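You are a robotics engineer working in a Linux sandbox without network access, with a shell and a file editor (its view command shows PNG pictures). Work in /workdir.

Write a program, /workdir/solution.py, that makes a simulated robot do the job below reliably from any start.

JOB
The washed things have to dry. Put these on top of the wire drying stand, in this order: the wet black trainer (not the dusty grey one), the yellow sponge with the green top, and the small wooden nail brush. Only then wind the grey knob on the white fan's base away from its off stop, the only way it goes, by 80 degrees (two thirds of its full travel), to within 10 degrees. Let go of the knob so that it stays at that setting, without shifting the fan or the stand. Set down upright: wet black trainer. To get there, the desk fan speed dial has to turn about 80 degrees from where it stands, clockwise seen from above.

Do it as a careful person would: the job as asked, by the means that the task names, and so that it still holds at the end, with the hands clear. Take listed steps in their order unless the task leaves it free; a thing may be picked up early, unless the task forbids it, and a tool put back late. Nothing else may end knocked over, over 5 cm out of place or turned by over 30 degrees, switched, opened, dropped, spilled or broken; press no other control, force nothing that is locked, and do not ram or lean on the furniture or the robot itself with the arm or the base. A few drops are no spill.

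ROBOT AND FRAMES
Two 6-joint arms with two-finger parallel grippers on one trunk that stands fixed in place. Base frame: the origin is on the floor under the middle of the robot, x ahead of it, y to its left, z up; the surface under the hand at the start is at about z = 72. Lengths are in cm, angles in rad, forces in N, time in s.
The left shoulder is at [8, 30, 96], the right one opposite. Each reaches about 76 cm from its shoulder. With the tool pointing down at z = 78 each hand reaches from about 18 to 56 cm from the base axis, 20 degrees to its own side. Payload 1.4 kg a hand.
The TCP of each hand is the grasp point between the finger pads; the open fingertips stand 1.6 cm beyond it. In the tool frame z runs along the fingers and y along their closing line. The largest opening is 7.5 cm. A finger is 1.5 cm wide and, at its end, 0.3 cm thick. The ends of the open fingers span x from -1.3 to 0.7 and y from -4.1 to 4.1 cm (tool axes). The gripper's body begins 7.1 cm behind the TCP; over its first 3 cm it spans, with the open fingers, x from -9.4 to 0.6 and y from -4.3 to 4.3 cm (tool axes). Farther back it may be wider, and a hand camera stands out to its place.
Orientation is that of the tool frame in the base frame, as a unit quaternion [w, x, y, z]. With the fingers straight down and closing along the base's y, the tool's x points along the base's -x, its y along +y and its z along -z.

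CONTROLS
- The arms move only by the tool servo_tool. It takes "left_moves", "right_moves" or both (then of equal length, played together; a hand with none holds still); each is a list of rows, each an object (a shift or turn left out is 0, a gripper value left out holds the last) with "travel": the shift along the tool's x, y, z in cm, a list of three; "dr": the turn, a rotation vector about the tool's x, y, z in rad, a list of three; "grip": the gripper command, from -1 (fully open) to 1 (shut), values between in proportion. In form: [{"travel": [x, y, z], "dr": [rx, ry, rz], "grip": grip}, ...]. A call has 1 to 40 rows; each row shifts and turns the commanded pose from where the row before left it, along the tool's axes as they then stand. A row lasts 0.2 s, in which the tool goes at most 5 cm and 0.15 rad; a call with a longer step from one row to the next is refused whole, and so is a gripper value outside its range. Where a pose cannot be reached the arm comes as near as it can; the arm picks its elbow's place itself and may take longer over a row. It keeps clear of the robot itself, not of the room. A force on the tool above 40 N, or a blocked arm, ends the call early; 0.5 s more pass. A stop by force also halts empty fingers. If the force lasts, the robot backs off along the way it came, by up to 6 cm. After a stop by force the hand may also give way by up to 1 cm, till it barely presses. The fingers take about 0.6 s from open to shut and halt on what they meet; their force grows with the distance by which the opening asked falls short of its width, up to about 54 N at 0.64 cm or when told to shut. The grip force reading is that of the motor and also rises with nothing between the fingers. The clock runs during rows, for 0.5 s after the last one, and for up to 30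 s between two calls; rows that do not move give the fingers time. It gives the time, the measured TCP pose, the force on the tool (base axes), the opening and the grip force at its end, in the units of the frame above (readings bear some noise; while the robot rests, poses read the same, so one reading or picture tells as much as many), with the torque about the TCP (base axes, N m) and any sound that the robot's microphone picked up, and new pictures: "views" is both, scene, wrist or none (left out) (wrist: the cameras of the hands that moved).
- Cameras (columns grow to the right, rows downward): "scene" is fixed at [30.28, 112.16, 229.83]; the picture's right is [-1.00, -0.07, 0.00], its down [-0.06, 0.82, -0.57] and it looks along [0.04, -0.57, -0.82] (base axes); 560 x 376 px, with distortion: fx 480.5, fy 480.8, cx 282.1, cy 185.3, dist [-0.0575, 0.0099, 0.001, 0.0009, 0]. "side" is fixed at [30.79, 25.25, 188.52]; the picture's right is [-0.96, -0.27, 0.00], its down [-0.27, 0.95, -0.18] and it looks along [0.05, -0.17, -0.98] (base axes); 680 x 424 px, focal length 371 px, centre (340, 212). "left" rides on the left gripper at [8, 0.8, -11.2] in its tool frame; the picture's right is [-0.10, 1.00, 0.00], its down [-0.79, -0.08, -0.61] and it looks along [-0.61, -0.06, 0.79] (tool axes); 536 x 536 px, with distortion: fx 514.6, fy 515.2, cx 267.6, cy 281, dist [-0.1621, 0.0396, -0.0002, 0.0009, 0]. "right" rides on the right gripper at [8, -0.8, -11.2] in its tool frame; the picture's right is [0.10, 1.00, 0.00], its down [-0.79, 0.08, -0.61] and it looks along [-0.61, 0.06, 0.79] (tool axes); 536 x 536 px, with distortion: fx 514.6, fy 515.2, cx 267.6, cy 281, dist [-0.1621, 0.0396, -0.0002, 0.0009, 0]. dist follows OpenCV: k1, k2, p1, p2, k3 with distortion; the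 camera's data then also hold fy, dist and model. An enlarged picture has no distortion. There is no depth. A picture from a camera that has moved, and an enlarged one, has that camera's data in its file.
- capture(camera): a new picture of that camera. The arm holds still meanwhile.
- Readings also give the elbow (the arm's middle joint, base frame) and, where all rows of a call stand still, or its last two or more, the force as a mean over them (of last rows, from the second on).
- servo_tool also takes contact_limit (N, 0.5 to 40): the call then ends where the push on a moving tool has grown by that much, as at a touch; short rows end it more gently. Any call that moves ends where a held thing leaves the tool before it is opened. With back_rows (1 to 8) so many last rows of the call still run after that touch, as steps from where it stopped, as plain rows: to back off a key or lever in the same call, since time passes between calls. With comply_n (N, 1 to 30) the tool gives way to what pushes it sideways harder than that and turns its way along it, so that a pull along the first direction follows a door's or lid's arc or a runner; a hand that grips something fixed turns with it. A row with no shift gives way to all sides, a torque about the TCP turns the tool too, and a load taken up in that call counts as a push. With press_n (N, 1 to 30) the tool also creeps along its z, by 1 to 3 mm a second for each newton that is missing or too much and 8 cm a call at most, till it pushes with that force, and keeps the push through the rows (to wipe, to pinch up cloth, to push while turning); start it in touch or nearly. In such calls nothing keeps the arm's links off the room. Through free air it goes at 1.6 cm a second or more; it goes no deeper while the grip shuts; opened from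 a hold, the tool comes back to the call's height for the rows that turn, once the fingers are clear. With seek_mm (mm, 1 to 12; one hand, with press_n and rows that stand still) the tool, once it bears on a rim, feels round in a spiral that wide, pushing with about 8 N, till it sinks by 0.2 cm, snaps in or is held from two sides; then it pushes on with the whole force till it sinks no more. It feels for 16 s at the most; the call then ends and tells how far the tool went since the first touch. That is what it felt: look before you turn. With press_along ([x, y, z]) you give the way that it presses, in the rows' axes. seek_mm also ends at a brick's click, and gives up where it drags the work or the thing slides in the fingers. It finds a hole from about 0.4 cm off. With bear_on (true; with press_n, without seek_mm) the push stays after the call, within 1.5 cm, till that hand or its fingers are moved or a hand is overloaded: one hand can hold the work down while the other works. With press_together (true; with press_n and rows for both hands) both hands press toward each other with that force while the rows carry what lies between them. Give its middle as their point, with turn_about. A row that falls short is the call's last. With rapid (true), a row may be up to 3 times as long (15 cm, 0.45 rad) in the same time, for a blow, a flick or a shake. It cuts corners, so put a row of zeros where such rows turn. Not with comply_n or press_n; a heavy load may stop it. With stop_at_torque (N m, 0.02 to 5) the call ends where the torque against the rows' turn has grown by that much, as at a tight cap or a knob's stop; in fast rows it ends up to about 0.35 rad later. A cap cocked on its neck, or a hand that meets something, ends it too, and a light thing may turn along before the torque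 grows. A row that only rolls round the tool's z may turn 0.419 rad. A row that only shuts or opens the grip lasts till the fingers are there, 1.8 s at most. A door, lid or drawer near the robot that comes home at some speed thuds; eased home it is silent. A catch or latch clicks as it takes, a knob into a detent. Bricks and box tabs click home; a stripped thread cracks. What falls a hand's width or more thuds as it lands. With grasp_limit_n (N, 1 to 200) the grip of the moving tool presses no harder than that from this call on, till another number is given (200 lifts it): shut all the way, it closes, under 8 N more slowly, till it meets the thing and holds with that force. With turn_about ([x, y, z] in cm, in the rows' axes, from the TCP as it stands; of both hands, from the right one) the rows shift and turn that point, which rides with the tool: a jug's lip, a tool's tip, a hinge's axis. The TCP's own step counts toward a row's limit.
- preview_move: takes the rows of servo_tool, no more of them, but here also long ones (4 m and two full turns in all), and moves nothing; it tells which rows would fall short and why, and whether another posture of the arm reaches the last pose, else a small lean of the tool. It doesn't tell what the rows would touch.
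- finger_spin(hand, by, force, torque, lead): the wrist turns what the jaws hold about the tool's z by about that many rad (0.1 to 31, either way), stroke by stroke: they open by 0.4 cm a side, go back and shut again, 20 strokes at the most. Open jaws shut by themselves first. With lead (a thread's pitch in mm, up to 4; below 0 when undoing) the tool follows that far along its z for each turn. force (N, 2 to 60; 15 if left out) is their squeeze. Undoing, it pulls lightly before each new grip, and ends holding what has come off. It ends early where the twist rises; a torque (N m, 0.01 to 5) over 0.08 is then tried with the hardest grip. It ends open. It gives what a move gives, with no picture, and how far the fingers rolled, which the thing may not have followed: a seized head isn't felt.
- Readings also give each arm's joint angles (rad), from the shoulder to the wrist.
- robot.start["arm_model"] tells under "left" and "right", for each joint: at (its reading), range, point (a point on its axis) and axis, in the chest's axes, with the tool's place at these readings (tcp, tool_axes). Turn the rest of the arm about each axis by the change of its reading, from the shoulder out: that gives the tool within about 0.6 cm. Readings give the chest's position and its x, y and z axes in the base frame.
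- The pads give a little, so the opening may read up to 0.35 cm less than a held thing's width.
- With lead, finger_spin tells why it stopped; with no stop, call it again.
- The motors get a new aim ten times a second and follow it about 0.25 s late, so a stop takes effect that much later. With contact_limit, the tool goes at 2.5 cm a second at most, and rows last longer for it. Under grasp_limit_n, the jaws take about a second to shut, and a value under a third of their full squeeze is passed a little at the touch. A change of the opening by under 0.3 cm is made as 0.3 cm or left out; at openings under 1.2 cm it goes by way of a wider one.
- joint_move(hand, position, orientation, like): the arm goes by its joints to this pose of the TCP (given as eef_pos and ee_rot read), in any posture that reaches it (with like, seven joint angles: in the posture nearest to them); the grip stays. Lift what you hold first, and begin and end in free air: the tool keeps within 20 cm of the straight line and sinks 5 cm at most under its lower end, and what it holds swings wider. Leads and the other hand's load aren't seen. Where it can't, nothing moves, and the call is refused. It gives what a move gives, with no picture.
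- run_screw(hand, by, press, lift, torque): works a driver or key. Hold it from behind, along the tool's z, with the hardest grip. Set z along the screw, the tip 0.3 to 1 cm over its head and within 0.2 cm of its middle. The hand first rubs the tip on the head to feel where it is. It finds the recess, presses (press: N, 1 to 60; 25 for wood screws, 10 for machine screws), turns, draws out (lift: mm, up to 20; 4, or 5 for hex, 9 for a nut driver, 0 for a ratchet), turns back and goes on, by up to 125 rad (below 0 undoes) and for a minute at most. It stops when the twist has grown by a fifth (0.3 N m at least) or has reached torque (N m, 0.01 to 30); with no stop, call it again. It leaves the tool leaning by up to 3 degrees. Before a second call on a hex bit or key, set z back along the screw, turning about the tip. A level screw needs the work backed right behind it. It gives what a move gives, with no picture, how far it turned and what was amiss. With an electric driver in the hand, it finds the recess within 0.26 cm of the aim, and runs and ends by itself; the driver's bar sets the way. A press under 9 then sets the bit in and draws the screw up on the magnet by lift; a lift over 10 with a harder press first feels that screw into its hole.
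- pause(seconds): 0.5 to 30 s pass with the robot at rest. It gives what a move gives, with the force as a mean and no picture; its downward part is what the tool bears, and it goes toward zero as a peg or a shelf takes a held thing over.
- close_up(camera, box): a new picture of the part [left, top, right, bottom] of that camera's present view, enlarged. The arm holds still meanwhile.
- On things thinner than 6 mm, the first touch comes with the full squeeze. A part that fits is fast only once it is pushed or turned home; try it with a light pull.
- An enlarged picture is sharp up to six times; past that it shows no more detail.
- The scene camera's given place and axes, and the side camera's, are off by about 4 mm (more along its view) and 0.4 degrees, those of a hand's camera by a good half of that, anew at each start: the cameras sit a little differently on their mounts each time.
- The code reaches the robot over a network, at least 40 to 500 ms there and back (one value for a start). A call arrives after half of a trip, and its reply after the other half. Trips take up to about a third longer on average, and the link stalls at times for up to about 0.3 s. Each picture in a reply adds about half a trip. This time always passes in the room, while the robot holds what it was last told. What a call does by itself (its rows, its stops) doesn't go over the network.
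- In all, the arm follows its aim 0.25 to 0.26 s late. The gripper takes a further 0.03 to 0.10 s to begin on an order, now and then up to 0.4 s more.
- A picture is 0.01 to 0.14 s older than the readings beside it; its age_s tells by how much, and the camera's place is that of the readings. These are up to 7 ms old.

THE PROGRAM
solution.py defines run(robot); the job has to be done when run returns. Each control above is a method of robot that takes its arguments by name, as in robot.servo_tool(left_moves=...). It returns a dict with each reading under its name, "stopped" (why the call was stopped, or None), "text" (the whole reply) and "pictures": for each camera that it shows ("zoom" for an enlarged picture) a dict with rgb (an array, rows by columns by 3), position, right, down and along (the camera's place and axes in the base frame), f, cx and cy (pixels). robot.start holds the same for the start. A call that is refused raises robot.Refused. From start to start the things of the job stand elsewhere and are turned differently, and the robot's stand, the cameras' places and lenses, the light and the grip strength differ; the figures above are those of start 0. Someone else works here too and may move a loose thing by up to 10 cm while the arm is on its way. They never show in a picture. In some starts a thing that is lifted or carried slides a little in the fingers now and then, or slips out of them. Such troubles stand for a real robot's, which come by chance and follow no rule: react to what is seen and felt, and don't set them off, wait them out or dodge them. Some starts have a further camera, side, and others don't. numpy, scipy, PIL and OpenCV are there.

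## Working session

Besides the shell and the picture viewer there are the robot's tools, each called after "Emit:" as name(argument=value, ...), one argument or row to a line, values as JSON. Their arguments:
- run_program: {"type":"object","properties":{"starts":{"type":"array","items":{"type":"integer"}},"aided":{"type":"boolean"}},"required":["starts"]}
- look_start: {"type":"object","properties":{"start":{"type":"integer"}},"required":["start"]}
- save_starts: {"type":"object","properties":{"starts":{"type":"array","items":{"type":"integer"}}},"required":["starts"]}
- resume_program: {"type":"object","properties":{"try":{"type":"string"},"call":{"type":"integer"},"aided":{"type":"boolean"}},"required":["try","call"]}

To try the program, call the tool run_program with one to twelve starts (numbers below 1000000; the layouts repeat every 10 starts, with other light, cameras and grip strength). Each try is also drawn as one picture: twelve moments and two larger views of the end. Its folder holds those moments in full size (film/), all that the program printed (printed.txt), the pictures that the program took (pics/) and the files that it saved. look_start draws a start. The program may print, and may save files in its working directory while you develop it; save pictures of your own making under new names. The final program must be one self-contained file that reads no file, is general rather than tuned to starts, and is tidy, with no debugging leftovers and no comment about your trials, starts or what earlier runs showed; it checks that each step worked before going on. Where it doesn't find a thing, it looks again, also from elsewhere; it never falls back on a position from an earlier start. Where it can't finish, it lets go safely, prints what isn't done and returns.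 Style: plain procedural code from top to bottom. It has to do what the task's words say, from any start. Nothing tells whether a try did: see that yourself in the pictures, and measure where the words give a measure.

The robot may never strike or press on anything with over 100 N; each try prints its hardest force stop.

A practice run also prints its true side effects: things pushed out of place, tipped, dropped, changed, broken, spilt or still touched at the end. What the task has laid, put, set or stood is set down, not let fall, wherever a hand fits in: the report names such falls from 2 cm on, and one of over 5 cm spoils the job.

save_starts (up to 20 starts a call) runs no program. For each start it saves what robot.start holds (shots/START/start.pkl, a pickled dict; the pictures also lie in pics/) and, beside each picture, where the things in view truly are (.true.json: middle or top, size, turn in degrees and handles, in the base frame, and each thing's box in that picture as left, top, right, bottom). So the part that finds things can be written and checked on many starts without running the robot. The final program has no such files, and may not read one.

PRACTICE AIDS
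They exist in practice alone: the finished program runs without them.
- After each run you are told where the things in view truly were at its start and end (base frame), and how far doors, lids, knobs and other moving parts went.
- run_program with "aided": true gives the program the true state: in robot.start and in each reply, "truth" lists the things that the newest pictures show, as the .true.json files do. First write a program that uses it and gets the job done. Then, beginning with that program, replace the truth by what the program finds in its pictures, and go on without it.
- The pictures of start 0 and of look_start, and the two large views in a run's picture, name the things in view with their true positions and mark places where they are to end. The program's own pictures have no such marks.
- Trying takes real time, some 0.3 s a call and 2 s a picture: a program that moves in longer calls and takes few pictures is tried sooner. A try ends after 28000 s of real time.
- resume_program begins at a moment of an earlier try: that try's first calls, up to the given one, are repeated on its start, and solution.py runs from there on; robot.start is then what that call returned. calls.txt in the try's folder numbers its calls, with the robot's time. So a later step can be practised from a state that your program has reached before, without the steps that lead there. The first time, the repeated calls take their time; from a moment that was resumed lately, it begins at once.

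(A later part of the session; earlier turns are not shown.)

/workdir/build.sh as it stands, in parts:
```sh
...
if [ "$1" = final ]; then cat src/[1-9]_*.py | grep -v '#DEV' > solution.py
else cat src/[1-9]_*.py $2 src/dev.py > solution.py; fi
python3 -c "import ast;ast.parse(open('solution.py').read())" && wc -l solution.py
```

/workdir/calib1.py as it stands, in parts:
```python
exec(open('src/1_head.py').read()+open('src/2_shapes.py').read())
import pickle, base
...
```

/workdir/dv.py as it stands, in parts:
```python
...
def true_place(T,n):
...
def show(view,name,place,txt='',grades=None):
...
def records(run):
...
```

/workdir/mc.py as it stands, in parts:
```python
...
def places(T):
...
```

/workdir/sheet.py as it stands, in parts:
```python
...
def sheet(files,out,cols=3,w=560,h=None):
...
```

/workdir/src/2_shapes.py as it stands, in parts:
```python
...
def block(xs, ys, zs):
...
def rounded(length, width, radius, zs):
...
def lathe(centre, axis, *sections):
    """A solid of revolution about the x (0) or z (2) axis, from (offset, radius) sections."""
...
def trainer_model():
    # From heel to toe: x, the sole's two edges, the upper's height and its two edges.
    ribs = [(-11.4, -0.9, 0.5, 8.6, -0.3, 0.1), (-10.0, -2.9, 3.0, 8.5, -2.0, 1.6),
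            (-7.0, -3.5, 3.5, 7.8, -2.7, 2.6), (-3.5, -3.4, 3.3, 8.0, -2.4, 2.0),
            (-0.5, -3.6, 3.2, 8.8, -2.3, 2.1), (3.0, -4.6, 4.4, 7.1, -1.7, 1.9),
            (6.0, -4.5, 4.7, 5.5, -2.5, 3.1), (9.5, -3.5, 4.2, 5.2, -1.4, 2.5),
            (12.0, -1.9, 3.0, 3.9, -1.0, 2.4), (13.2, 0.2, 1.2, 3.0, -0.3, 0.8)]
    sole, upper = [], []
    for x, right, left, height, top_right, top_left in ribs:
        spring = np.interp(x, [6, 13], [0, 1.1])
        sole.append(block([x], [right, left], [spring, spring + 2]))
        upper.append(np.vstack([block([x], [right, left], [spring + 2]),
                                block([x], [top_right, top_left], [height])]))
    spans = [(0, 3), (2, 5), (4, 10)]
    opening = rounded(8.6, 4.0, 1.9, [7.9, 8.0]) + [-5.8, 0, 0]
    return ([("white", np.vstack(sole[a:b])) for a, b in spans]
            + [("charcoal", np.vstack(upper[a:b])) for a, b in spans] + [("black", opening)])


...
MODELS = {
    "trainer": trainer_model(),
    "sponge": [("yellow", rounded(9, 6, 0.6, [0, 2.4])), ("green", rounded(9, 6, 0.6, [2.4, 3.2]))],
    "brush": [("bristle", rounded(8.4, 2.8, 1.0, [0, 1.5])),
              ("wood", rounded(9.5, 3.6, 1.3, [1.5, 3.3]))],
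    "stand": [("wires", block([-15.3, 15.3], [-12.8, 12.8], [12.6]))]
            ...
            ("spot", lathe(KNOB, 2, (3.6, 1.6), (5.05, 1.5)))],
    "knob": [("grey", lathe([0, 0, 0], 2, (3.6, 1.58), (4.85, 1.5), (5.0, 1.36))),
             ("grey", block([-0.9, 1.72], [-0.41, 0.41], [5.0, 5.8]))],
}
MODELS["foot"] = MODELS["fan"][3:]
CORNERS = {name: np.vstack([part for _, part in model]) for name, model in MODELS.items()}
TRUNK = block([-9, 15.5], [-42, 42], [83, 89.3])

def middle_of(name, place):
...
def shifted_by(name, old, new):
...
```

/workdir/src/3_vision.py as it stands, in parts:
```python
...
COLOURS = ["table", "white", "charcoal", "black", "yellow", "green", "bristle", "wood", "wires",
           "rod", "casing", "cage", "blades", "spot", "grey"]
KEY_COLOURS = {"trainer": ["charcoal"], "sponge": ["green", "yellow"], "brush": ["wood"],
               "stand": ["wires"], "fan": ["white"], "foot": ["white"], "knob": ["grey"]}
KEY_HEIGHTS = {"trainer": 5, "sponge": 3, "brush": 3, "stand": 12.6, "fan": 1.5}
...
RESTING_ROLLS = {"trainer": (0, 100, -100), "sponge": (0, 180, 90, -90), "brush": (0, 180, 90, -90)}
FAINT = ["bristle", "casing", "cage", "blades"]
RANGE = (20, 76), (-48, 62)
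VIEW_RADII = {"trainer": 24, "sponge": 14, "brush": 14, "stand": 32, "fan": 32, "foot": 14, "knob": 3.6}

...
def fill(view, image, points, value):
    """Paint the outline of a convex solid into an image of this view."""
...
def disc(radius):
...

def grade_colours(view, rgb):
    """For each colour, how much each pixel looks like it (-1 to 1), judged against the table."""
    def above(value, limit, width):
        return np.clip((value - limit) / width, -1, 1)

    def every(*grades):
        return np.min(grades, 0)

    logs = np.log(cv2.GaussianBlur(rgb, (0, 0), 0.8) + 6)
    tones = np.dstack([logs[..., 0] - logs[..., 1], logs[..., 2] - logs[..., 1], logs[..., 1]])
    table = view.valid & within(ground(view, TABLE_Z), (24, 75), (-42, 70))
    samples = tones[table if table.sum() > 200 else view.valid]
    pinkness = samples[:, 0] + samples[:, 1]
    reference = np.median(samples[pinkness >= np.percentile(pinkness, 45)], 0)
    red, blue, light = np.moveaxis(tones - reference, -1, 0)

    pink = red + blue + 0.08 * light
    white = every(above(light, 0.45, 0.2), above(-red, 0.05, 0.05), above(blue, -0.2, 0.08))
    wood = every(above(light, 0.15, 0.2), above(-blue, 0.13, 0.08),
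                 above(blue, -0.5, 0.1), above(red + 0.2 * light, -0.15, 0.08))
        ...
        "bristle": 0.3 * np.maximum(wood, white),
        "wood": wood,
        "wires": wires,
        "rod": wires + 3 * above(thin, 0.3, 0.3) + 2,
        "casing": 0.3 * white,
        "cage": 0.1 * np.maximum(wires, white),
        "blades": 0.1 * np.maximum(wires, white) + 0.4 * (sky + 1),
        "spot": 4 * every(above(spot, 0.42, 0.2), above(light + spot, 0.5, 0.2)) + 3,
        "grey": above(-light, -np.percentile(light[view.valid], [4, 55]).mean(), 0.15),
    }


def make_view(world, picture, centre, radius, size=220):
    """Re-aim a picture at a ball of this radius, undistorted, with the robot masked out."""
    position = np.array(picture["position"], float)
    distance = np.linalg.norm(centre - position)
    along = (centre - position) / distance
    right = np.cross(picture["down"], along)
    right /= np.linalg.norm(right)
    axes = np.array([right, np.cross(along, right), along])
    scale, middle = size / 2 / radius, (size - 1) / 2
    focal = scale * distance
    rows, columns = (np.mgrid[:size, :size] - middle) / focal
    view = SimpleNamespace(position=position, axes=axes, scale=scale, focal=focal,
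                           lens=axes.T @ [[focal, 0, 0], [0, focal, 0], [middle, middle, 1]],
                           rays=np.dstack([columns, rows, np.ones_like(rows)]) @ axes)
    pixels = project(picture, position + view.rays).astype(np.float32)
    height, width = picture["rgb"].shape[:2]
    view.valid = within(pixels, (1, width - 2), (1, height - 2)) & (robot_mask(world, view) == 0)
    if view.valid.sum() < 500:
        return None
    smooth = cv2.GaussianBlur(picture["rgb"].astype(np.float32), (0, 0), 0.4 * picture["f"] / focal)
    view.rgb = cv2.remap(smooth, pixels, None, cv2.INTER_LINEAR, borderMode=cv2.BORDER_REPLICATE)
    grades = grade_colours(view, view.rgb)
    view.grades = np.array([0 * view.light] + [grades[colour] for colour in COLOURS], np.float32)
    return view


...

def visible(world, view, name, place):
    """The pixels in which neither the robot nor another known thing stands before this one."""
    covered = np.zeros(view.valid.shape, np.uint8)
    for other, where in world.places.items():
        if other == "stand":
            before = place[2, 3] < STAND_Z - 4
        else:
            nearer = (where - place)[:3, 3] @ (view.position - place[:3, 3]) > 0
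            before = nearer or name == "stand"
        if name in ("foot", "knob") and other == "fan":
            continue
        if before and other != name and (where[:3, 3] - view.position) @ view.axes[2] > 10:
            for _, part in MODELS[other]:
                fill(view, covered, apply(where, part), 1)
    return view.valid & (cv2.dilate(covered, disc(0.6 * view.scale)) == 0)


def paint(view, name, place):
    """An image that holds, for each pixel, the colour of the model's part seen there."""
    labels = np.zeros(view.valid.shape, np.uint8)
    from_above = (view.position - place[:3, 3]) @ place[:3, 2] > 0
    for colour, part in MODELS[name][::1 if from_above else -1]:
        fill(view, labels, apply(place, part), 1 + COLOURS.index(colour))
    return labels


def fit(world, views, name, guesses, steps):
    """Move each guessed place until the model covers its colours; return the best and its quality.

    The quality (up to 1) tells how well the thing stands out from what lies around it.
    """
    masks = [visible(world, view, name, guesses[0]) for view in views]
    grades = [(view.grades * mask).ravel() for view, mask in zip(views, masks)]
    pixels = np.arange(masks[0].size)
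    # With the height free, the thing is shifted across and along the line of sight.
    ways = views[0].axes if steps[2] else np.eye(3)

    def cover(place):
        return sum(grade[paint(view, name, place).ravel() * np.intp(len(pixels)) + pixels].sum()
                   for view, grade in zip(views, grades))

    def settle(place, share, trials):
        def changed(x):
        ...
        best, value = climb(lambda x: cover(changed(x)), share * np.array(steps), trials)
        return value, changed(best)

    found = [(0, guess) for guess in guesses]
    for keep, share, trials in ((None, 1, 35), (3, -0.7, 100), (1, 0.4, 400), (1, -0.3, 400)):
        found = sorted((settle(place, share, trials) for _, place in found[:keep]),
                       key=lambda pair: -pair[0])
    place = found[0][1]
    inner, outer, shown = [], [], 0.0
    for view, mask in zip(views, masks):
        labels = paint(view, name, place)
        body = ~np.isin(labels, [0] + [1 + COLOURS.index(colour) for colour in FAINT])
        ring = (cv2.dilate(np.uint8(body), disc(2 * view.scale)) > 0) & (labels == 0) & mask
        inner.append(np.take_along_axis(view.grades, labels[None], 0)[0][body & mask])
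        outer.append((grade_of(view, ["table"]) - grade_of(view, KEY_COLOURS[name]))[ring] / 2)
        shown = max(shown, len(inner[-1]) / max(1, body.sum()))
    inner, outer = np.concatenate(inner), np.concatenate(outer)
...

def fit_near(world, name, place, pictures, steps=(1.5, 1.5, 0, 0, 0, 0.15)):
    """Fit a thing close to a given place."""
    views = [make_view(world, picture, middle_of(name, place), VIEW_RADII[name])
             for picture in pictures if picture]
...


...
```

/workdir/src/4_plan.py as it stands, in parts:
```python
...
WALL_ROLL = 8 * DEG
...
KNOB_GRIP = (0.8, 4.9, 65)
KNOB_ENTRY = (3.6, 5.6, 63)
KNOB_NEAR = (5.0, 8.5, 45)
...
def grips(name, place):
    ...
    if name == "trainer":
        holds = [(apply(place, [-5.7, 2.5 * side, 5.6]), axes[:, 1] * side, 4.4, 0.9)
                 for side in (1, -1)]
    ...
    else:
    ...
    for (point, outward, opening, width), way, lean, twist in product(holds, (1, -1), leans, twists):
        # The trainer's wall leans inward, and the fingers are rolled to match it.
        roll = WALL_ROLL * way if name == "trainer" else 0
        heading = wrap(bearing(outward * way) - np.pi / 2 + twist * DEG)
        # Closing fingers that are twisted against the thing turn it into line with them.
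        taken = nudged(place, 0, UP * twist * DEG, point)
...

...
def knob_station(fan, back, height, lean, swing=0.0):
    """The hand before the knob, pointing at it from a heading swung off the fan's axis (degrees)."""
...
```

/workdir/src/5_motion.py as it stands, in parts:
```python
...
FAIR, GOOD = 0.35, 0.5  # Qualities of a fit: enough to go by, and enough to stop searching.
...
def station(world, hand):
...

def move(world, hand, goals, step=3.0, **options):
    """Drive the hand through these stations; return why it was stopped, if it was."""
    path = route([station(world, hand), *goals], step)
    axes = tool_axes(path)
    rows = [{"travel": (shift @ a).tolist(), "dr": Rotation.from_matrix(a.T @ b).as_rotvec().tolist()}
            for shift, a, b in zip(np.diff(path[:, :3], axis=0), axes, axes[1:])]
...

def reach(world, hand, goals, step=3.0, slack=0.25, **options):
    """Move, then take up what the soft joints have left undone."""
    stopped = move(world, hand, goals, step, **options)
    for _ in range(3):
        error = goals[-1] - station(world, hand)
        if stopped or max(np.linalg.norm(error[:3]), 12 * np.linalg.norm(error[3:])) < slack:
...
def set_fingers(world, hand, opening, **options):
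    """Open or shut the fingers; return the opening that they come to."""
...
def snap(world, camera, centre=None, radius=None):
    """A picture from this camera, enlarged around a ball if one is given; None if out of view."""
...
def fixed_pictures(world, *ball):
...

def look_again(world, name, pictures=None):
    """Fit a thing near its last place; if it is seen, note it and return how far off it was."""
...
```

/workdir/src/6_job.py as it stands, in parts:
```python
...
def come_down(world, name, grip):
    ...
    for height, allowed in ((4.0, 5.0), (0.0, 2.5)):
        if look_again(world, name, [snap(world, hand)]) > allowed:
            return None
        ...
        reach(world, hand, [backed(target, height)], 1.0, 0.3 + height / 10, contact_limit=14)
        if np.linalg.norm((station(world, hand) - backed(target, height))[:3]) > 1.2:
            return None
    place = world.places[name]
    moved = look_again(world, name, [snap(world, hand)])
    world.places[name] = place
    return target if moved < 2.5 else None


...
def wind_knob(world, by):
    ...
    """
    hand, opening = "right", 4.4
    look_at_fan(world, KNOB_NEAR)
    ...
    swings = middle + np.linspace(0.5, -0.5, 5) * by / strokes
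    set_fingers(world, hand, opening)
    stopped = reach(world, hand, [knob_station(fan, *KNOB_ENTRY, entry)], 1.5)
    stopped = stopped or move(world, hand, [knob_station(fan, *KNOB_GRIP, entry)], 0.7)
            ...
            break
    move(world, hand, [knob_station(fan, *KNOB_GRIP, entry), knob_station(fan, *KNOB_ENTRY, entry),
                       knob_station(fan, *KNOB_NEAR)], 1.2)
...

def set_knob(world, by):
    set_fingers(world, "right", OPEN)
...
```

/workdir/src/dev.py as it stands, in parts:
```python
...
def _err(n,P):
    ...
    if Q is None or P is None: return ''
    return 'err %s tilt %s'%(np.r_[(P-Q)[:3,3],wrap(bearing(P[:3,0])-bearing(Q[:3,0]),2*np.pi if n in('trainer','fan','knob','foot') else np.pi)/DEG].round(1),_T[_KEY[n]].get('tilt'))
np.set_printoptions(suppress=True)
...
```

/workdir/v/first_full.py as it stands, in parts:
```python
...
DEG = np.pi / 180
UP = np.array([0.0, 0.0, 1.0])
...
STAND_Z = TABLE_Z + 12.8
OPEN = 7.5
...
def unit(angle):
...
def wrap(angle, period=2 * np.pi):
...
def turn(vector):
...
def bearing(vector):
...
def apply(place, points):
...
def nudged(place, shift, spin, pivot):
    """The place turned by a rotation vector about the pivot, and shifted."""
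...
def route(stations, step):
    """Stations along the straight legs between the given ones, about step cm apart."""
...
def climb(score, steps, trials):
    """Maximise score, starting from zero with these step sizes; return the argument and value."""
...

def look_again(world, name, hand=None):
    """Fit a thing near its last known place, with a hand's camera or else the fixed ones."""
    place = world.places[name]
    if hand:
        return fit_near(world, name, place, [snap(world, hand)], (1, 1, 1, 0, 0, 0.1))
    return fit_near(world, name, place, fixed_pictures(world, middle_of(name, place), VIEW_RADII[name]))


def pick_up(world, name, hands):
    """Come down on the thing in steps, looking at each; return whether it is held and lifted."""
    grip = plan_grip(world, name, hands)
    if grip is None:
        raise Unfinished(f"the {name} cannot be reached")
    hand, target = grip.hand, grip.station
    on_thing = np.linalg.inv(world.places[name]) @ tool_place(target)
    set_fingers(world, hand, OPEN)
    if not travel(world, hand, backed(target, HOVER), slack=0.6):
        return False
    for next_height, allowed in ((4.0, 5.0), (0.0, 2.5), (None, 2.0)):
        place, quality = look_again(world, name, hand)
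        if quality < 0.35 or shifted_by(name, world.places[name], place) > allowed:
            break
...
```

View /workdir/v/a.png

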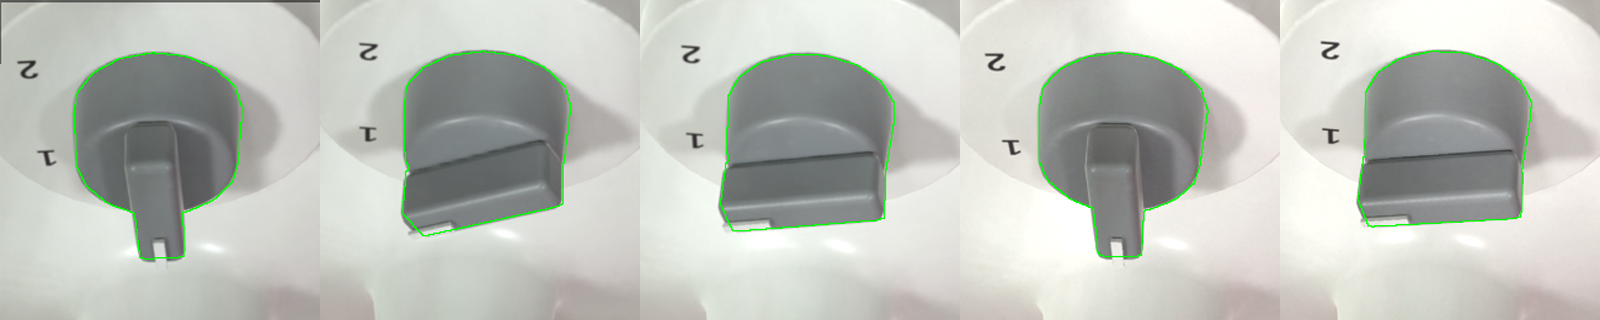

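```bash
cd /workdir && python3 - <<'E'
s=open('src/2_shapes.py').read()
a=s.index('    "knob": ['); b=s.index('}\nMODELS["foot"]')
s=s[:a]+'''    "knob": [("grey", lathe([0, 0, 0], 2, (3.6, 1.58), (4.9, 1.46), (5.04, 1.32))),
             ("grey", np.vstack([block([-1.4, 1.4], [-0.39, 0.39], [5.0, 5.94]),
                                 block([-1.3, 1.3], [-0.29, 0.29], [6.04])])),
             ("pointer", block([0.65, 1.45], [-0.15, 0.15], [5.97, 6.1]))],
'''+s[b:]
s=s.replace('''MODELS["foot"] = MODELS["fan"][3:]
''','''MODELS["foot"] = MODELS["fan"][3:]
MODELS["collar"] = [(colour, part) for colour, part in MODELS["trainer"] if part[:, 0].max() < 0]
''')
s=s.replace("rounded(8.6, 4.0, 1.9, [7.9, 8.0])","rounded(8.6, 4.4, 2.1, [7.9, 8.0])")
open('src/2_shapes.py','w').write(s)

s=open('src/3_vision.py').read()
s=s.replace('"spot", "grey"]','"spot", "grey", "pointer"]')
s=s.replace('''"knob": ["grey"]}''','''"knob": ["grey"],
               "collar": ["charcoal"]}''')
s=s.replace('''"foot": 14, "knob": 3.6}''','''"foot": 14, "knob": 3.0,
              "collar": 10}''')
s=s.replace('''.mean(), 0.15),
''','''.mean(), 0.15),
        "pointer": 0 * light,
''')
s=s.replace('''def grade_colours(view, rgb):''','''def things_mask(world, view, names):
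    mask = np.zeros(view.valid.shape, np.uint8)
    for name in names:
        if (world.places[name][:3, 3] - view.position) @ view.axes[2] > 5:
            for _, part in MODELS[name]:
                fill(view, mask, apply(world.places[name], part), 1)
    return cv2.dilate(mask, disc(0.6 * view.scale)) > 0


def grade_colours(world, view, rgb):''').replace('grade_colours(view, view.rgb)','grade_colours(world, view, view.rgb)')
s=s.replace('''    samples = tones[table if''','''    table &= ~things_mask(world, view, world.places.keys() - {"stand"})
    samples = tones[table if''')
a=s.index('def visible('); b=s.index('def paint(')
s=s[:a]+'''def visible(world, view, name, place):
    """The pixels in which neither the robot nor another known thing stands before this one."""
    def stands_before(other):
        if other == "stand":
            return place[2, 3] < STAND_Z - 4
        offset = (world.places[other] - place)[:3, 3]
        return name == "stand" or offset @ (view.position - place[:3, 3]) > 0

    others = world.places.keys() - {PART_OF.get(name, name)}
    return view.valid & ~things_mask(world, view, filter(stands_before, others))


'''+s[b:]
s=s.replace('''FAINT = [''','''PART_OF = {"foot": "fan", "knob": "fan", "collar": "trainer"}
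FAINT = [''')
a=s.index('    # With the height free'); b=s.index('    inner, outer, shown')
s=s[:a]+'''    steps = np.array(steps, float)

    def changed(guess, change):
        # Shifts go along the thing's own axes or, with the height free, along those of the view.
        ways = views[0].axes if steps[2] else turn(-UP * bearing(guess[:3, 0]))
        return nudged(guess, change[:3] @ ways, change[3:], middle_of(name, guess))

    def cover(guess, change):
        if (abs(change) > 4 * steps).any():
            return -1e9
        place = changed(guess, change)
        return sum(grade[paint(view, name, place).ravel() * np.intp(len(pixels)) + pixels].sum()
                   for view, grade in zip(views, grades))

    def settle(guess, change, share, trials):
        more, value = climb(lambda x: cover(guess, change + x), share * steps, trials)
        return value, guess, change + more

    found = [(0, guess, np.zeros(6)) for guess in guesses]
    for keep, share, trials in ((None, 1, 35), (3, -0.7, 100), (1, 0.4, 400), (1, -0.3, 400)):
        found = sorted((settle(*start, share, trials) for _, *start in found[:keep]),
                       key=lambda result: -result[0])
    place = changed(*found[0][1:])
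'''+s[b:]
open('src/3_vision.py','w').write(s)
E
cat > t7.py <<'E'
exec(open('dv.py').read())
ims=[]
for run,idx in (('011_start0',(2,3,4)),('010_start4',(2,3,4)),('011_start1',(2,3)),('011_start3',(2,5)),('011_start5',(2,3))):
    R=records(run)
    for i in idx:
        e=R[i]; w=e['w']; w.held=None; T=true_place(e['T'],'trainer'); w.places['trainer']=T
        v=make_view(w,e['pic'],middle_of('collar',T),10); P,q=fit(w,[v],'collar',[T],(0,1,0,0,0,0)); P2,q2=fit(w,[v],'collar',[T],(0.7,1,0,0,0,0))
        print(run,i,(np.linalg.inv(T)@P)[:2,3].round(1),round(q,2),(np.linalg.inv(T)@P2)[:2,3].round(1),round(q2,2)); ims.append(show(v,'collar',P))
sheet(ims,'v/a.png',3,520,260)
E
python3 t7.py
```

```text
011_start0 2 [-0.  0.] 0.48 [ 2.1 -0. ] 0.67
011_start0 3 [-0.   0.1] 0.54 [2.1 0.1] 0.72
011_start0 4 [-0.   0.3] 0.6 [1.5 0.2] 0.64
010_start4 2 [ 0.  -0.1] 0.54 [ 0.6 -0.1] 0.57
010_start4 3 [0.  0.1] 0.41 [0.9 0.1] 0.48
010_start4 4 [0.  0.3] 0.53 [0.2 0.3] 0.52
011_start1 2 [0. 0.] 0.51 [0.9 0. ] 0.52
011_start1 3 [ 0.  -0.2] 0.43 [ 0.6 -0.2] 0.47
011_start3 2 [0.  1.1] -0.02 [-2.8  1.2] 0.18
011_start3 5 [0. 1.] 0.01 [-2.8  1.1] 0.21
011_start5 2 [0. 0.] 0.63 [-1.1  0. ] 0.63
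011_start5 3 [ 0.  -0.1] 0.51 [-2.7  0.1] 0.64
```

View /workdir/v/a.png

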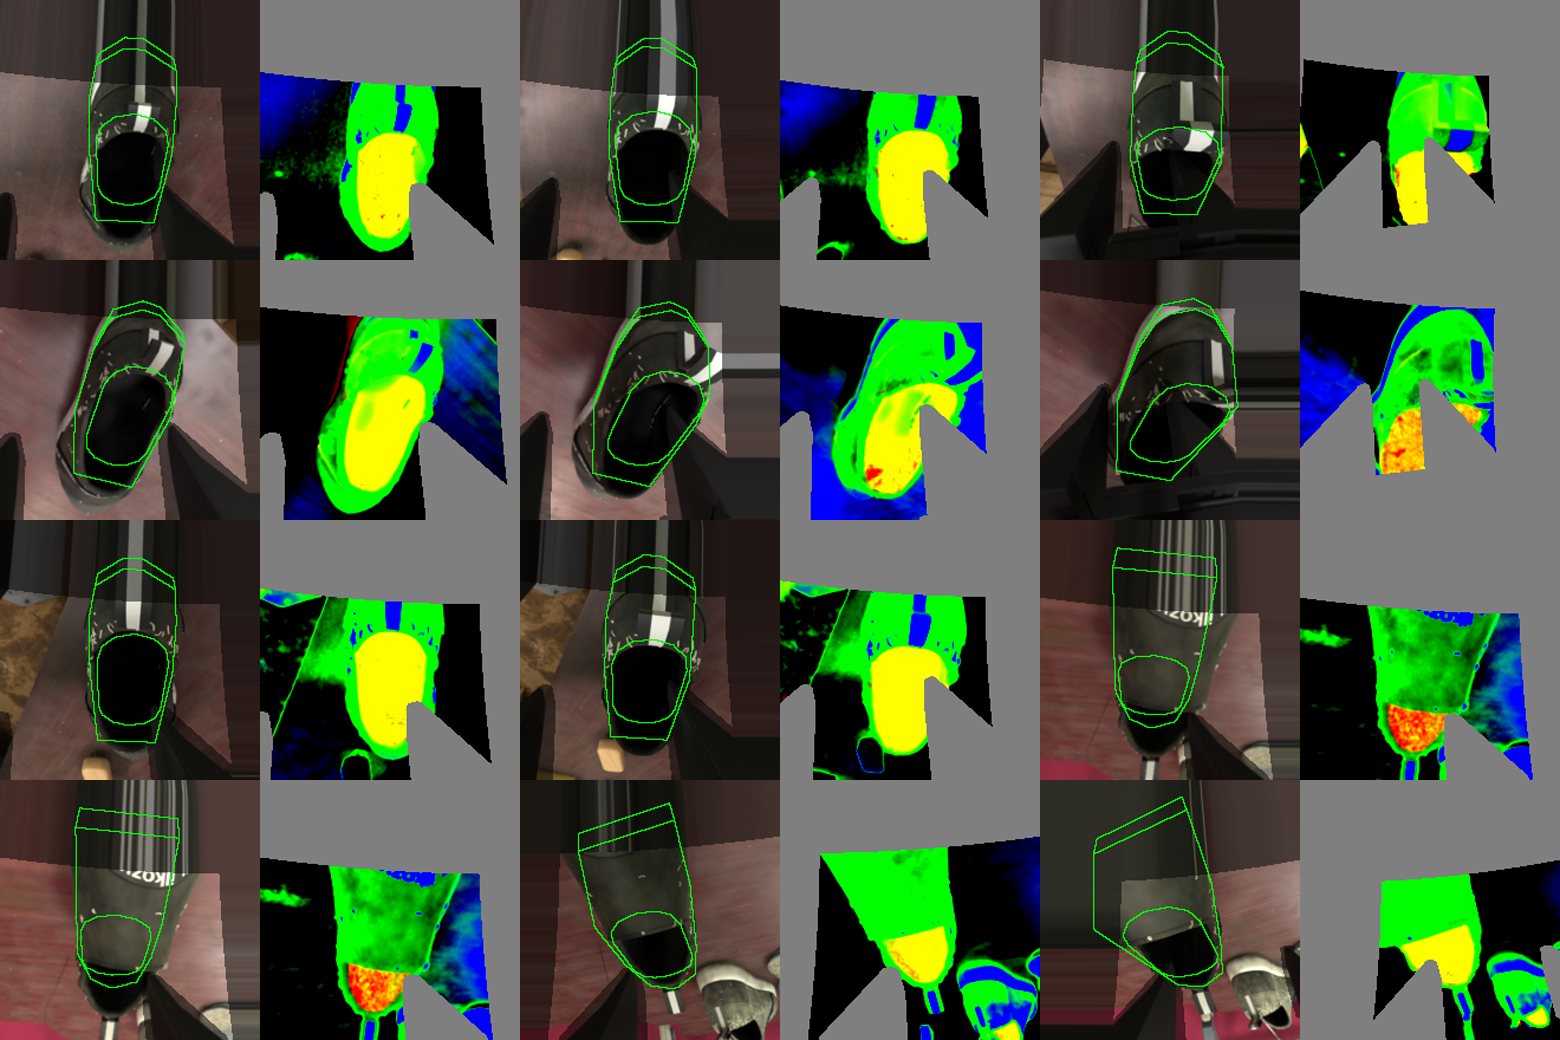

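```bash
cd /workdir && python3 - <<'E'
s=open('src/3_vision.py').read()
s=s.replace('''        # Shifts go along the thing's own axes or, with the height free, along those of the view.
        ways = views[0].axes if steps[2] else''','''        # Shifts go along the thing's own axes or, if all three are free, along those of the view.
        ways = views[0].axes if steps[:3].all() else''')
open('src/3_vision.py','w').write(s)
E
sed -i "s/P,q=fit(w,\[v\],'collar',\[T\],(0,1,0,0,0,0)); P2,q2=fit(w,\[v\],'collar',\[T\],(0.7,1,0,0,0,0))/P,q=fit(w,[v],'collar',[T],(0,1,.6,0,0,0)); P2,q2=fit(w,[v],'collar',[T],(0,1,.6,0,0,0.05))/; s/\[:2,3\].round(1)/[:3,3].round(1)/g; s/show(v,'collar',P))/show(v,'collar',P)[:,:260])/; s/3,520,260/6,260,260/" t7.py; python3 t7.py
```

```text
011_start0 2 [0.  0.1 1.9] 0.73 [-0.   0.4  2.1] 0.73
011_start0 3 [0.  0.3 1.6] 0.78 [-0.   0.6  1.6] 0.78
011_start0 4 [0.  0.4 1.2] 0.79 [-0.   0.9  1.2] 0.8
010_start4 2 [ 0.  -0.3  1.2] 0.65 [-0.  -0.6  1.5] 0.69
010_start4 3 [ 0.  -0.2  1.4] 0.61 [-0.  -0.6  1.4] 0.64
010_start4 4 [ 0.  -0.1  1.3] 0.6 [-0.   0.3  1.3] 0.57
011_start1 2 [0.  0.1 1.3] 0.59 [-0.1  1.2  1.4] 0.6
011_start1 3 [ 0.  -0.   1.3] 0.61 [-0.   0.4  1.3] 0.6
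011_start3 2 [0.  0.6 2.4] 0.46 [-0.   0.6  2.4] 0.46
011_start3 5 [0.  0.6 2.4] 0.49 [-0.   0.6  2.4] 0.49
011_start5 2 [ 0.  -0.   0.6] 0.63 [-0.1 -0.7  1.4] 0.64
011_start5 3 [0.  0.  1.8] 0.46 [-0.1 -1.   1.8] 0.53
```

View /workdir/v/a.png

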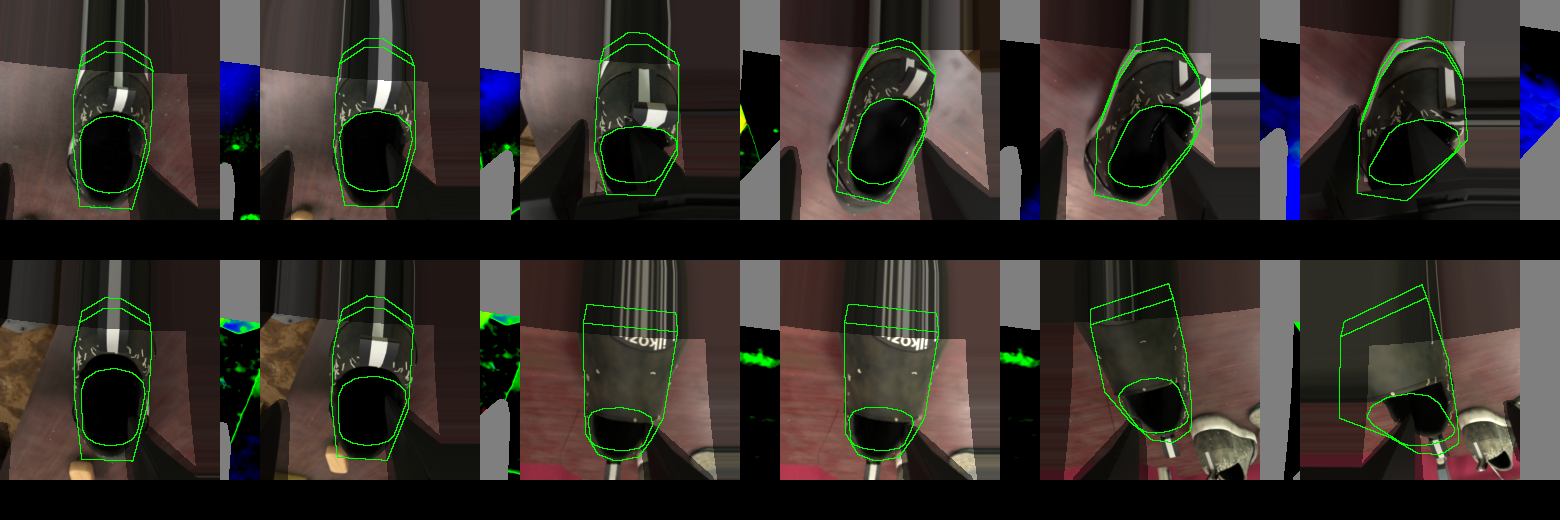

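```bash
cd /workdir && python3 - <<'E'
s=open('src/2_shapes.py').read()
s=s.replace('''MODELS["collar"] = [(colour, part) for colour, part in MODELS["trainer"] if part[:, 0].max() < 0]''',
'''MODELS["collar"] = [(colour, part * [1, 1, 1.15]) for colour, part in MODELS["trainer"]
                    if part[:, 0].max() < 0]''')
open('src/2_shapes.py','w').write(s)

s=open('src/4_plan.py').read()
s=s.replace("[-5.7, 2.5 * side, 5.6]","[-5.7, 2.5 * side, 5.8]")
s=s.replace('''        # The trainer's wall leans inward, and the fingers are rolled to match it.
        roll = WALL_ROLL * way if name == "trainer" else 0
        heading = wrap(bearing(outward * way) - np.pi / 2 + twist * DEG)
''','''        heading, roll = wrap(bearing(outward * way) - np.pi / 2 + twist * DEG), 0
        if name == "trainer":
            # Roll the fingers to match the wall, and keep the inner one midway along the opening.
            roll = WALL_ROLL * way
            point = point - 0.06 * (34 - lean) * unit(heading - twist * DEG)
''')
open('src/4_plan.py','w').write(s)

s=open('src/5_motion.py').read()
s=s.replace('''def move(world, hand, goals, step=3.0, **options):
    """Drive the hand through these stations; return why it was stopped, if it was."""
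    path = route([station(world, hand), *goals], step)
    axes''','''def follow(world, hand, stations, step, **options):
    """Give the hand the steps between these stations; return why it was stopped, if it was."""
    path = route(stations, step)
    axes''')
s=s.replace('''def reach(world, hand, goals, step=3.0, slack=0.25, **options):''','''def move(world, hand, goals, step=3.0, **options):
    return follow(world, hand, [station(world, hand), *goals], step, **options)


def reach(world, hand, goals, step=3.0, slack=0.3, **options):''').replace('''    for _ in range(3):
        error =''','''    for _ in range(2):
        error =''')
a=s.index('def look_again(')
s=s[:a]+'''def look_again(world, name, hand=None):
    """Fit a thing near its last place, with a hand's camera or else with the fixed ones.

    If it is seen, note its place and return how far off it was; if not, return infinity.
    """
    old = world.places[name]
    if not hand:
        pictures = fixed_pictures(world, middle_of(name, old), VIEW_RADII[name])
        place, quality = fit_near(world, name, old, pictures, (1.5, 1.5, 0, 0, 0, 0.15))
    elif name == "trainer":
        # From so close only the collar shows, and it doesn't tell where it lies lengthwise.
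        place, quality = fit_near(world, "collar", old, [snap(world, hand)], (0, 0.8, 0.4, 0, 0, 0))
    else:
        place, quality = fit_near(world, name, old, [snap(world, hand)], (1, 1, 0.6, 0, 0, 0.1))
    if quality < FAIR:
        return np.inf
    world.places[name] = place
    return shifted_by(name, old, place)


'''
open('src/5_motion.py','w').write(s)
s=open('src/3_vision.py').read()
s=s.replace("def fit_near(world, name, place, pictures, steps=(1.5, 1.5, 0, 0, 0, 0.15)):","def fit_near(world, name, place, pictures, steps):")
open('src/3_vision.py','w').write(s)

s=open('src/6_job.py').read()
s=s.replace("look_again(world, name, [snap(world, hand)])","look_again(world, name, hand)")
s=s.replace("[:3]) > 1.2:","[:3]) > 1.4:")
s=s.replace('''    place = world.places[name]
    moved = look_again(world, name, hand)
    world.places[name] = place
    return target if moved < 2.5 else None
''','''    # The fingers hide the trainer's collar now; the width that they close to tells instead.
    return target if name == "trainer" or look_again(world, name, hand) < 2.5 else None
''')
a=s.index('    set_fingers(world, hand, opening)\n    stopped = reach'); b=s.index('    move(world, hand, [knob_station(fan, *KNOB_GRIP, entry), knob_station')
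s=s[:a]+'''    stroke = [knob_station(fan, *KNOB_GRIP, swing) for swing in swings]
    way_in = [knob_station(fan, *KNOB_ENTRY, entry), knob_station(fan, *KNOB_GRIP, entry)]
    set_fingers(world, hand, opening)
    stopped = (reach(world, hand, way_in[:1], 1.5)
               or reach(world, hand, [way_in[1], stroke[0]], 0.7))
    for left in reversed(range(strokes)):
        if stopped or not 2.5 < set_fingers(world, hand, 0, grasp_limit_n=7) < 3.7:
            break
        stopped = follow(world, hand, stroke, 0.7)
        set_fingers(world, hand, opening)
        if left and not stopped:
            stopped = follow(world, hand, stroke[::-1], 1.0)
            if np.linalg.norm((station(world, hand) - stroke[0])[:3]) > 0.5:
                stopped = move(world, hand, stroke[:1], 0.7)
    set_fingers(world, hand, opening)
    move(world, hand, [*way_in[::-1], knob_station(fan, *KNOB_NEAR)], 1.2)
    set_fingers(world, hand, OPEN)


'''+s[s.index('def set_knob('):]
s=s.replace('hand, opening = "right", 4.4','hand, opening = "right", 5.4')
open('src/6_job.py','w').write(s)
s=open('src/dev.py').read()
s=s.replace("_KEY={","_KEY={'collar':'wet trainer',").replace("n in('trainer','fan','knob','foot')","n in('trainer','collar','fan','knob','foot')")
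open('src/dev.py','w').write(s)
E
./build.sh dev
```

```text
1189 solution.py
```

Emit:
run_program(
  starts=[1,2,3,5,6,7],
  aided=true,
)

```text
start 1: the program ran to its end; ended at 108 s after 62 calls; force stops 0; side effects: none; picture: runs/012_start1/film.png
truly, at the start (base frame, cm): wet trainer middle [33.0, 32.4, 77.5], turned -66.0 degrees; wire drying stand top [58.2, 3.7, 84.8], turned -93.0 degrees; sponge middle [34.2, -17.0, 73.6]; nail brush middle [38.3, 10.6, 73.7], turned 118.0 degrees; desk fan speed dial middle [61.3, -28.2, 76.7], turned to 0.0 degrees (shut 0.0, open 120.0); desk fan vanes middle [63.5, -30.0, 98.5], turned to -0.6 degrees (shut 0.0, open 180.0); desk fan middle [66.7, -32.6, 91.9], turned -129.0 degrees; wire drying stand middle [58.2, 3.7, 78.4], turned -93.0 degrees
truly, at the end (base frame, cm): wet trainer middle [56.3, 12.0, 90.3], turned -30.0 degrees; wire drying stand top [58.2, 3.7, 84.8], turned -93.0 degrees; sponge middle [51.9, -5.6, 86.4]; nail brush middle [38.3, 10.6, 73.7], turned 118.0 degrees; desk fan speed dial middle [61.3, -28.2, 76.7], turned to 0.0 degrees (shut 0.0, open 120.0); desk fan vanes middle [63.5, -30.0, 98.5], turned to -0.6 degrees (shut 0.0, open 180.0)
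truly, parts that move: desk fan speed dial turns from 0 (shut) to 120 (open) degrees: 0 at the start, 0 to 0 on the way, 0 at the end; desk fan vanes turns from 0 (shut) to 180 (open) degrees: -0.6 at the start, -0.6 to -0.6 on the way, -0.6 at the end
Not done: brush on the stand, knob set (the brush cannot be reached).

start 2: the program ran to its end; ended at 120 s after 60 calls; force stops 0; side effects: none; picture: runs/012_start2/film.png
truly, at the start (base frame, cm): wet trainer middle [42.0, 41.7, 77.5], turned -95.0 degrees; wire drying stand top [60.4, 4.9, 84.8], turned -96.0 degrees; sponge middle [46.3, -22.0, 73.6]; nail brush middle [35.2, 1.8, 73.7], turned 12.0 degrees; desk fan speed dial middle [66.3, -28.2, 76.7], turned to 0.0 degrees (shut 0.0, open 120.0); desk fan vanes middle [68.5, -30.0, 98.5], turned to -0.6 degrees (shut 0.0, open 180.0); desk fan middle [71.7, -32.6, 91.9], turned -129.0 degrees; wire drying stand middle [60.4, 4.9, 78.4], turned -96.0 degrees
truly, at the end (base frame, cm): wet trainer middle [56.8, 12.3, 90.3], turned 127.0 degrees; wire drying stand top [60.4, 4.9, 84.8], turned -96.0 degrees; sponge middle [53.5, -2.6, 86.4]; nail brush middle [35.2, 1.8, 73.7], turned 12.0 degrees; desk fan speed dial middle [66.3, -28.2, 76.7], turned to 0.0 degrees (shut 0.0, open 120.0)
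truly, parts that move: desk fan speed dial turns from 0 (shut) to 120 (open) degrees: 0 at the start, 0 to 0 on the way, 0 at the end; desk fan vanes turns from 0 (shut) to 180 (open) degrees: -0.6 at the start, -0.6 to -0.6 on the way, -0.6 at the end
Not done: brush on the stand, knob set (the brush cannot be reached).

start 3: the program ran to its end; ended at 682 s after 361 calls; force stops 0; side effects: sponge tipped; picture: runs/012_start3/film.png
truly, at the start (base frame, cm): wet trainer middle [49.3, 30.1, 77.5], turned 180.0 degrees; wire drying stand top [58.8, 0.8, 84.8], turned -180.0 degrees; sponge middle [33.5, -22.6, 73.6]; nail brush middle [28.6, 0.5, 73.7], turned 42.0 degrees; desk fan speed dial middle [61.3, -28.2, 76.7], turned to 0.0 degrees (shut 0.0, open 120.0); desk fan vanes middle [63.5, -30.0, 98.5], turned to -0.6 degrees (shut 0.0, open 180.0); desk fan middle [66.7, -32.6, 91.9], turned -129.0 degrees; wire drying stand middle [58.8, 0.8, 78.4], turned -180.0 degrees
truly, at the end (base frame, cm): wet trainer middle [54.2, 11.2, 90.3], turned 179.0 degrees; wire drying stand top [58.8, 0.8, 84.8], turned -180.0 degrees; sponge middle [32.9, -24.0, 75.3]; nail brush middle [28.6, 0.5, 73.7], turned 42.0 degrees; desk fan speed dial middle [61.3, -28.2, 76.7], turned to 0.0 degrees (shut 0.0, open 120.0); desk fan vanes middle [63.5, -30.0, 98.5], turned to -0.6 degrees (shut 0.0, open 180.0)
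truly, parts that move: desk fan speed dial turns from 0 (shut) to 120 (open) degrees: 0 at the start, 0 to 0 on the way, 0 at the end; desk fan vanes turns from 0 (shut) to 180 (open) degrees: -0.6 at the start, -0.6 to -0.6 on the way, -0.6 at the end
Not done: sponge on the stand, brush on the stand, knob set (the sponge did not stay in the hand or on the stand).

start 5: the program ran to its end; ended at 111 s after 47 calls; force stops 0; side effects: none; picture: runs/012_start5/film.png
truly, at the start (base frame, cm): wet trainer middle [51.5, 33.1, 77.5], turned -178.0 degrees; wire drying stand top [53.1, 4.3, 84.8], turned -80.0 degrees; sponge middle [38.5, -26.2, 73.6]; nail brush middle [29.2, 6.0, 73.7], turned 65.0 degrees; desk fan speed dial middle [61.3, -28.2, 76.7], turned to 0.0 degrees (shut 0.0, open 120.0); desk fan vanes middle [63.5, -30.0, 98.5], turned to -0.6 degrees (shut 0.0, open 180.0); desk fan middle [66.7, -32.6, 91.9], turned -129.0 degrees; wire drying stand middle [53.1, 4.3, 78.4], turned -80.0 degrees
truly, at the end (base frame, cm): wet trainer middle [54.7, 10.5, 90.3], turned 163.0 degrees; wire drying stand top [53.1, 4.3, 84.8], turned -80.0 degrees; sponge middle [38.5, -26.2, 73.6]; nail brush middle [29.2, 6.0, 73.7], turned 65.0 degrees; desk fan speed dial middle [61.3, -28.2, 76.7], turned to 0.0 degrees (shut 0.0, open 120.0); desk fan vanes middle [63.5, -30.0, 98.5], turned to -0.6 degrees (shut 0.0, open 180.0)
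truly, parts that move: desk fan speed dial turns from 0 (shut) to 120 (open) degrees: 0 at the start, 0 to 0 on the way, 0 at the end; desk fan vanes turns from 0 (shut) to 180 (open) degrees: -0.6 at the start, -0.6 to -0.6 on the way, -0.6 at the end
Not done: trainer on the stand, sponge on the stand, brush on the stand, knob set (the trainer could not be brought over the stand).

start 6: the program ran to its end; ended at 328 s after 165 calls; force stops 0; side effects: none; picture: runs/012_start6/film.png
truly, at the start (base frame, cm): wet trainer middle [53.0, 39.5, 77.5], turned 133.0 degrees; wire drying stand top [49.1, 2.7, 84.8], turned 91.0 degrees; sponge middle [29.5, -24.0, 73.6]; nail brush middle [29.2, 13.4, 73.7], turned -105.0 degrees; desk fan speed dial middle [61.3, -28.2, 76.7], turned to 0.0 degrees (shut 0.0, open 120.0); desk fan vanes middle [63.5, -30.0, 98.5], turned to -0.6 degrees (shut 0.0, open 180.0); desk fan middle [66.7, -32.6, 91.9], turned -129.0 degrees; wire drying stand middle [49.1, 2.7, 78.4], turned 91.0 degrees
truly, at the end (base frame, cm): wet trainer middle [49.7, 8.4, 90.3], turned 152.0 degrees; wire drying stand top [49.1, 2.7, 84.8], turned 91.0 degrees; sponge middle [53.8, -5.4, 86.4]; nail brush middle [40.5, -0.7, 86.5], turned -91.0 degrees; desk fan speed dial middle [61.5, -28.2, 76.7], turned to -0.0 degrees (shut 0.0, open 120.0); desk fan vanes middle [63.7, -30.0, 98.5], turned to -0.6 degrees (shut 0.0, open 180.0)
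truly, parts that move: desk fan speed dial turns from 0 (shut) to 120 (open) degrees: 0 at the start, 0 to 0 on the way, -0 at the end; desk fan vanes turns from 0 (shut) to 180 (open) degrees: -0.6 at the start, -0.6 to -0.6 on the way, -0.6 at the end
Not done: knob set (the knob stands 78 degrees off its setting).

start 7: the program ran to its end; ended at 251 s after 148 calls; force stops 0; side effects: none; picture: runs/012_start7/film.png
truly, at the start (base frame, cm): wet trainer middle [43.2, 36.4, 77.5], turned 170.0 degrees; wire drying stand top [58.0, 5.5, 84.8], turned 83.0 degrees; sponge middle [44.2, -23.5, 73.6]; nail brush middle [36.4, 16.0, 73.7], turned 152.0 degrees; desk fan speed dial middle [66.3, -28.2, 76.7], turned to 0.0 degrees (shut 0.0, open 120.0); desk fan vanes middle [68.5, -30.0, 98.5], turned to -0.6 degrees (shut 0.0, open 180.0); wire drying stand middle [58.0, 5.5, 78.4], turned 83.0 degrees; desk fan middle [71.7, -32.6, 91.9], turned -129.0 degrees
truly, at the end (base frame, cm): wet trainer middle [56.3, 13.7, 90.3], turned 150.0 degrees; wire drying stand top [58.0, 5.5, 84.8], turned 83.0 degrees; sponge middle [62.0, -4.0, 86.4]; nail brush middle [48.9, -1.8, 86.5], turned -97.0 degrees; desk fan speed dial middle [66.3, -28.1, 76.7], turned to 85.8 degrees (shut 0.0, open 120.0)
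truly, parts that move: desk fan speed dial turns from 0 (shut) to 120 (open) degrees: 0 at the start, 0 to 85.8 on the way, 85.8 at the end; desk fan vanes turns from 0 (shut) to 180 (open) degrees: -0.6 at the start, -0.6 to 109974 on the way, 109974 at the end
Done: trainer, sponge and brush are on the stand, and the knob is set.
```

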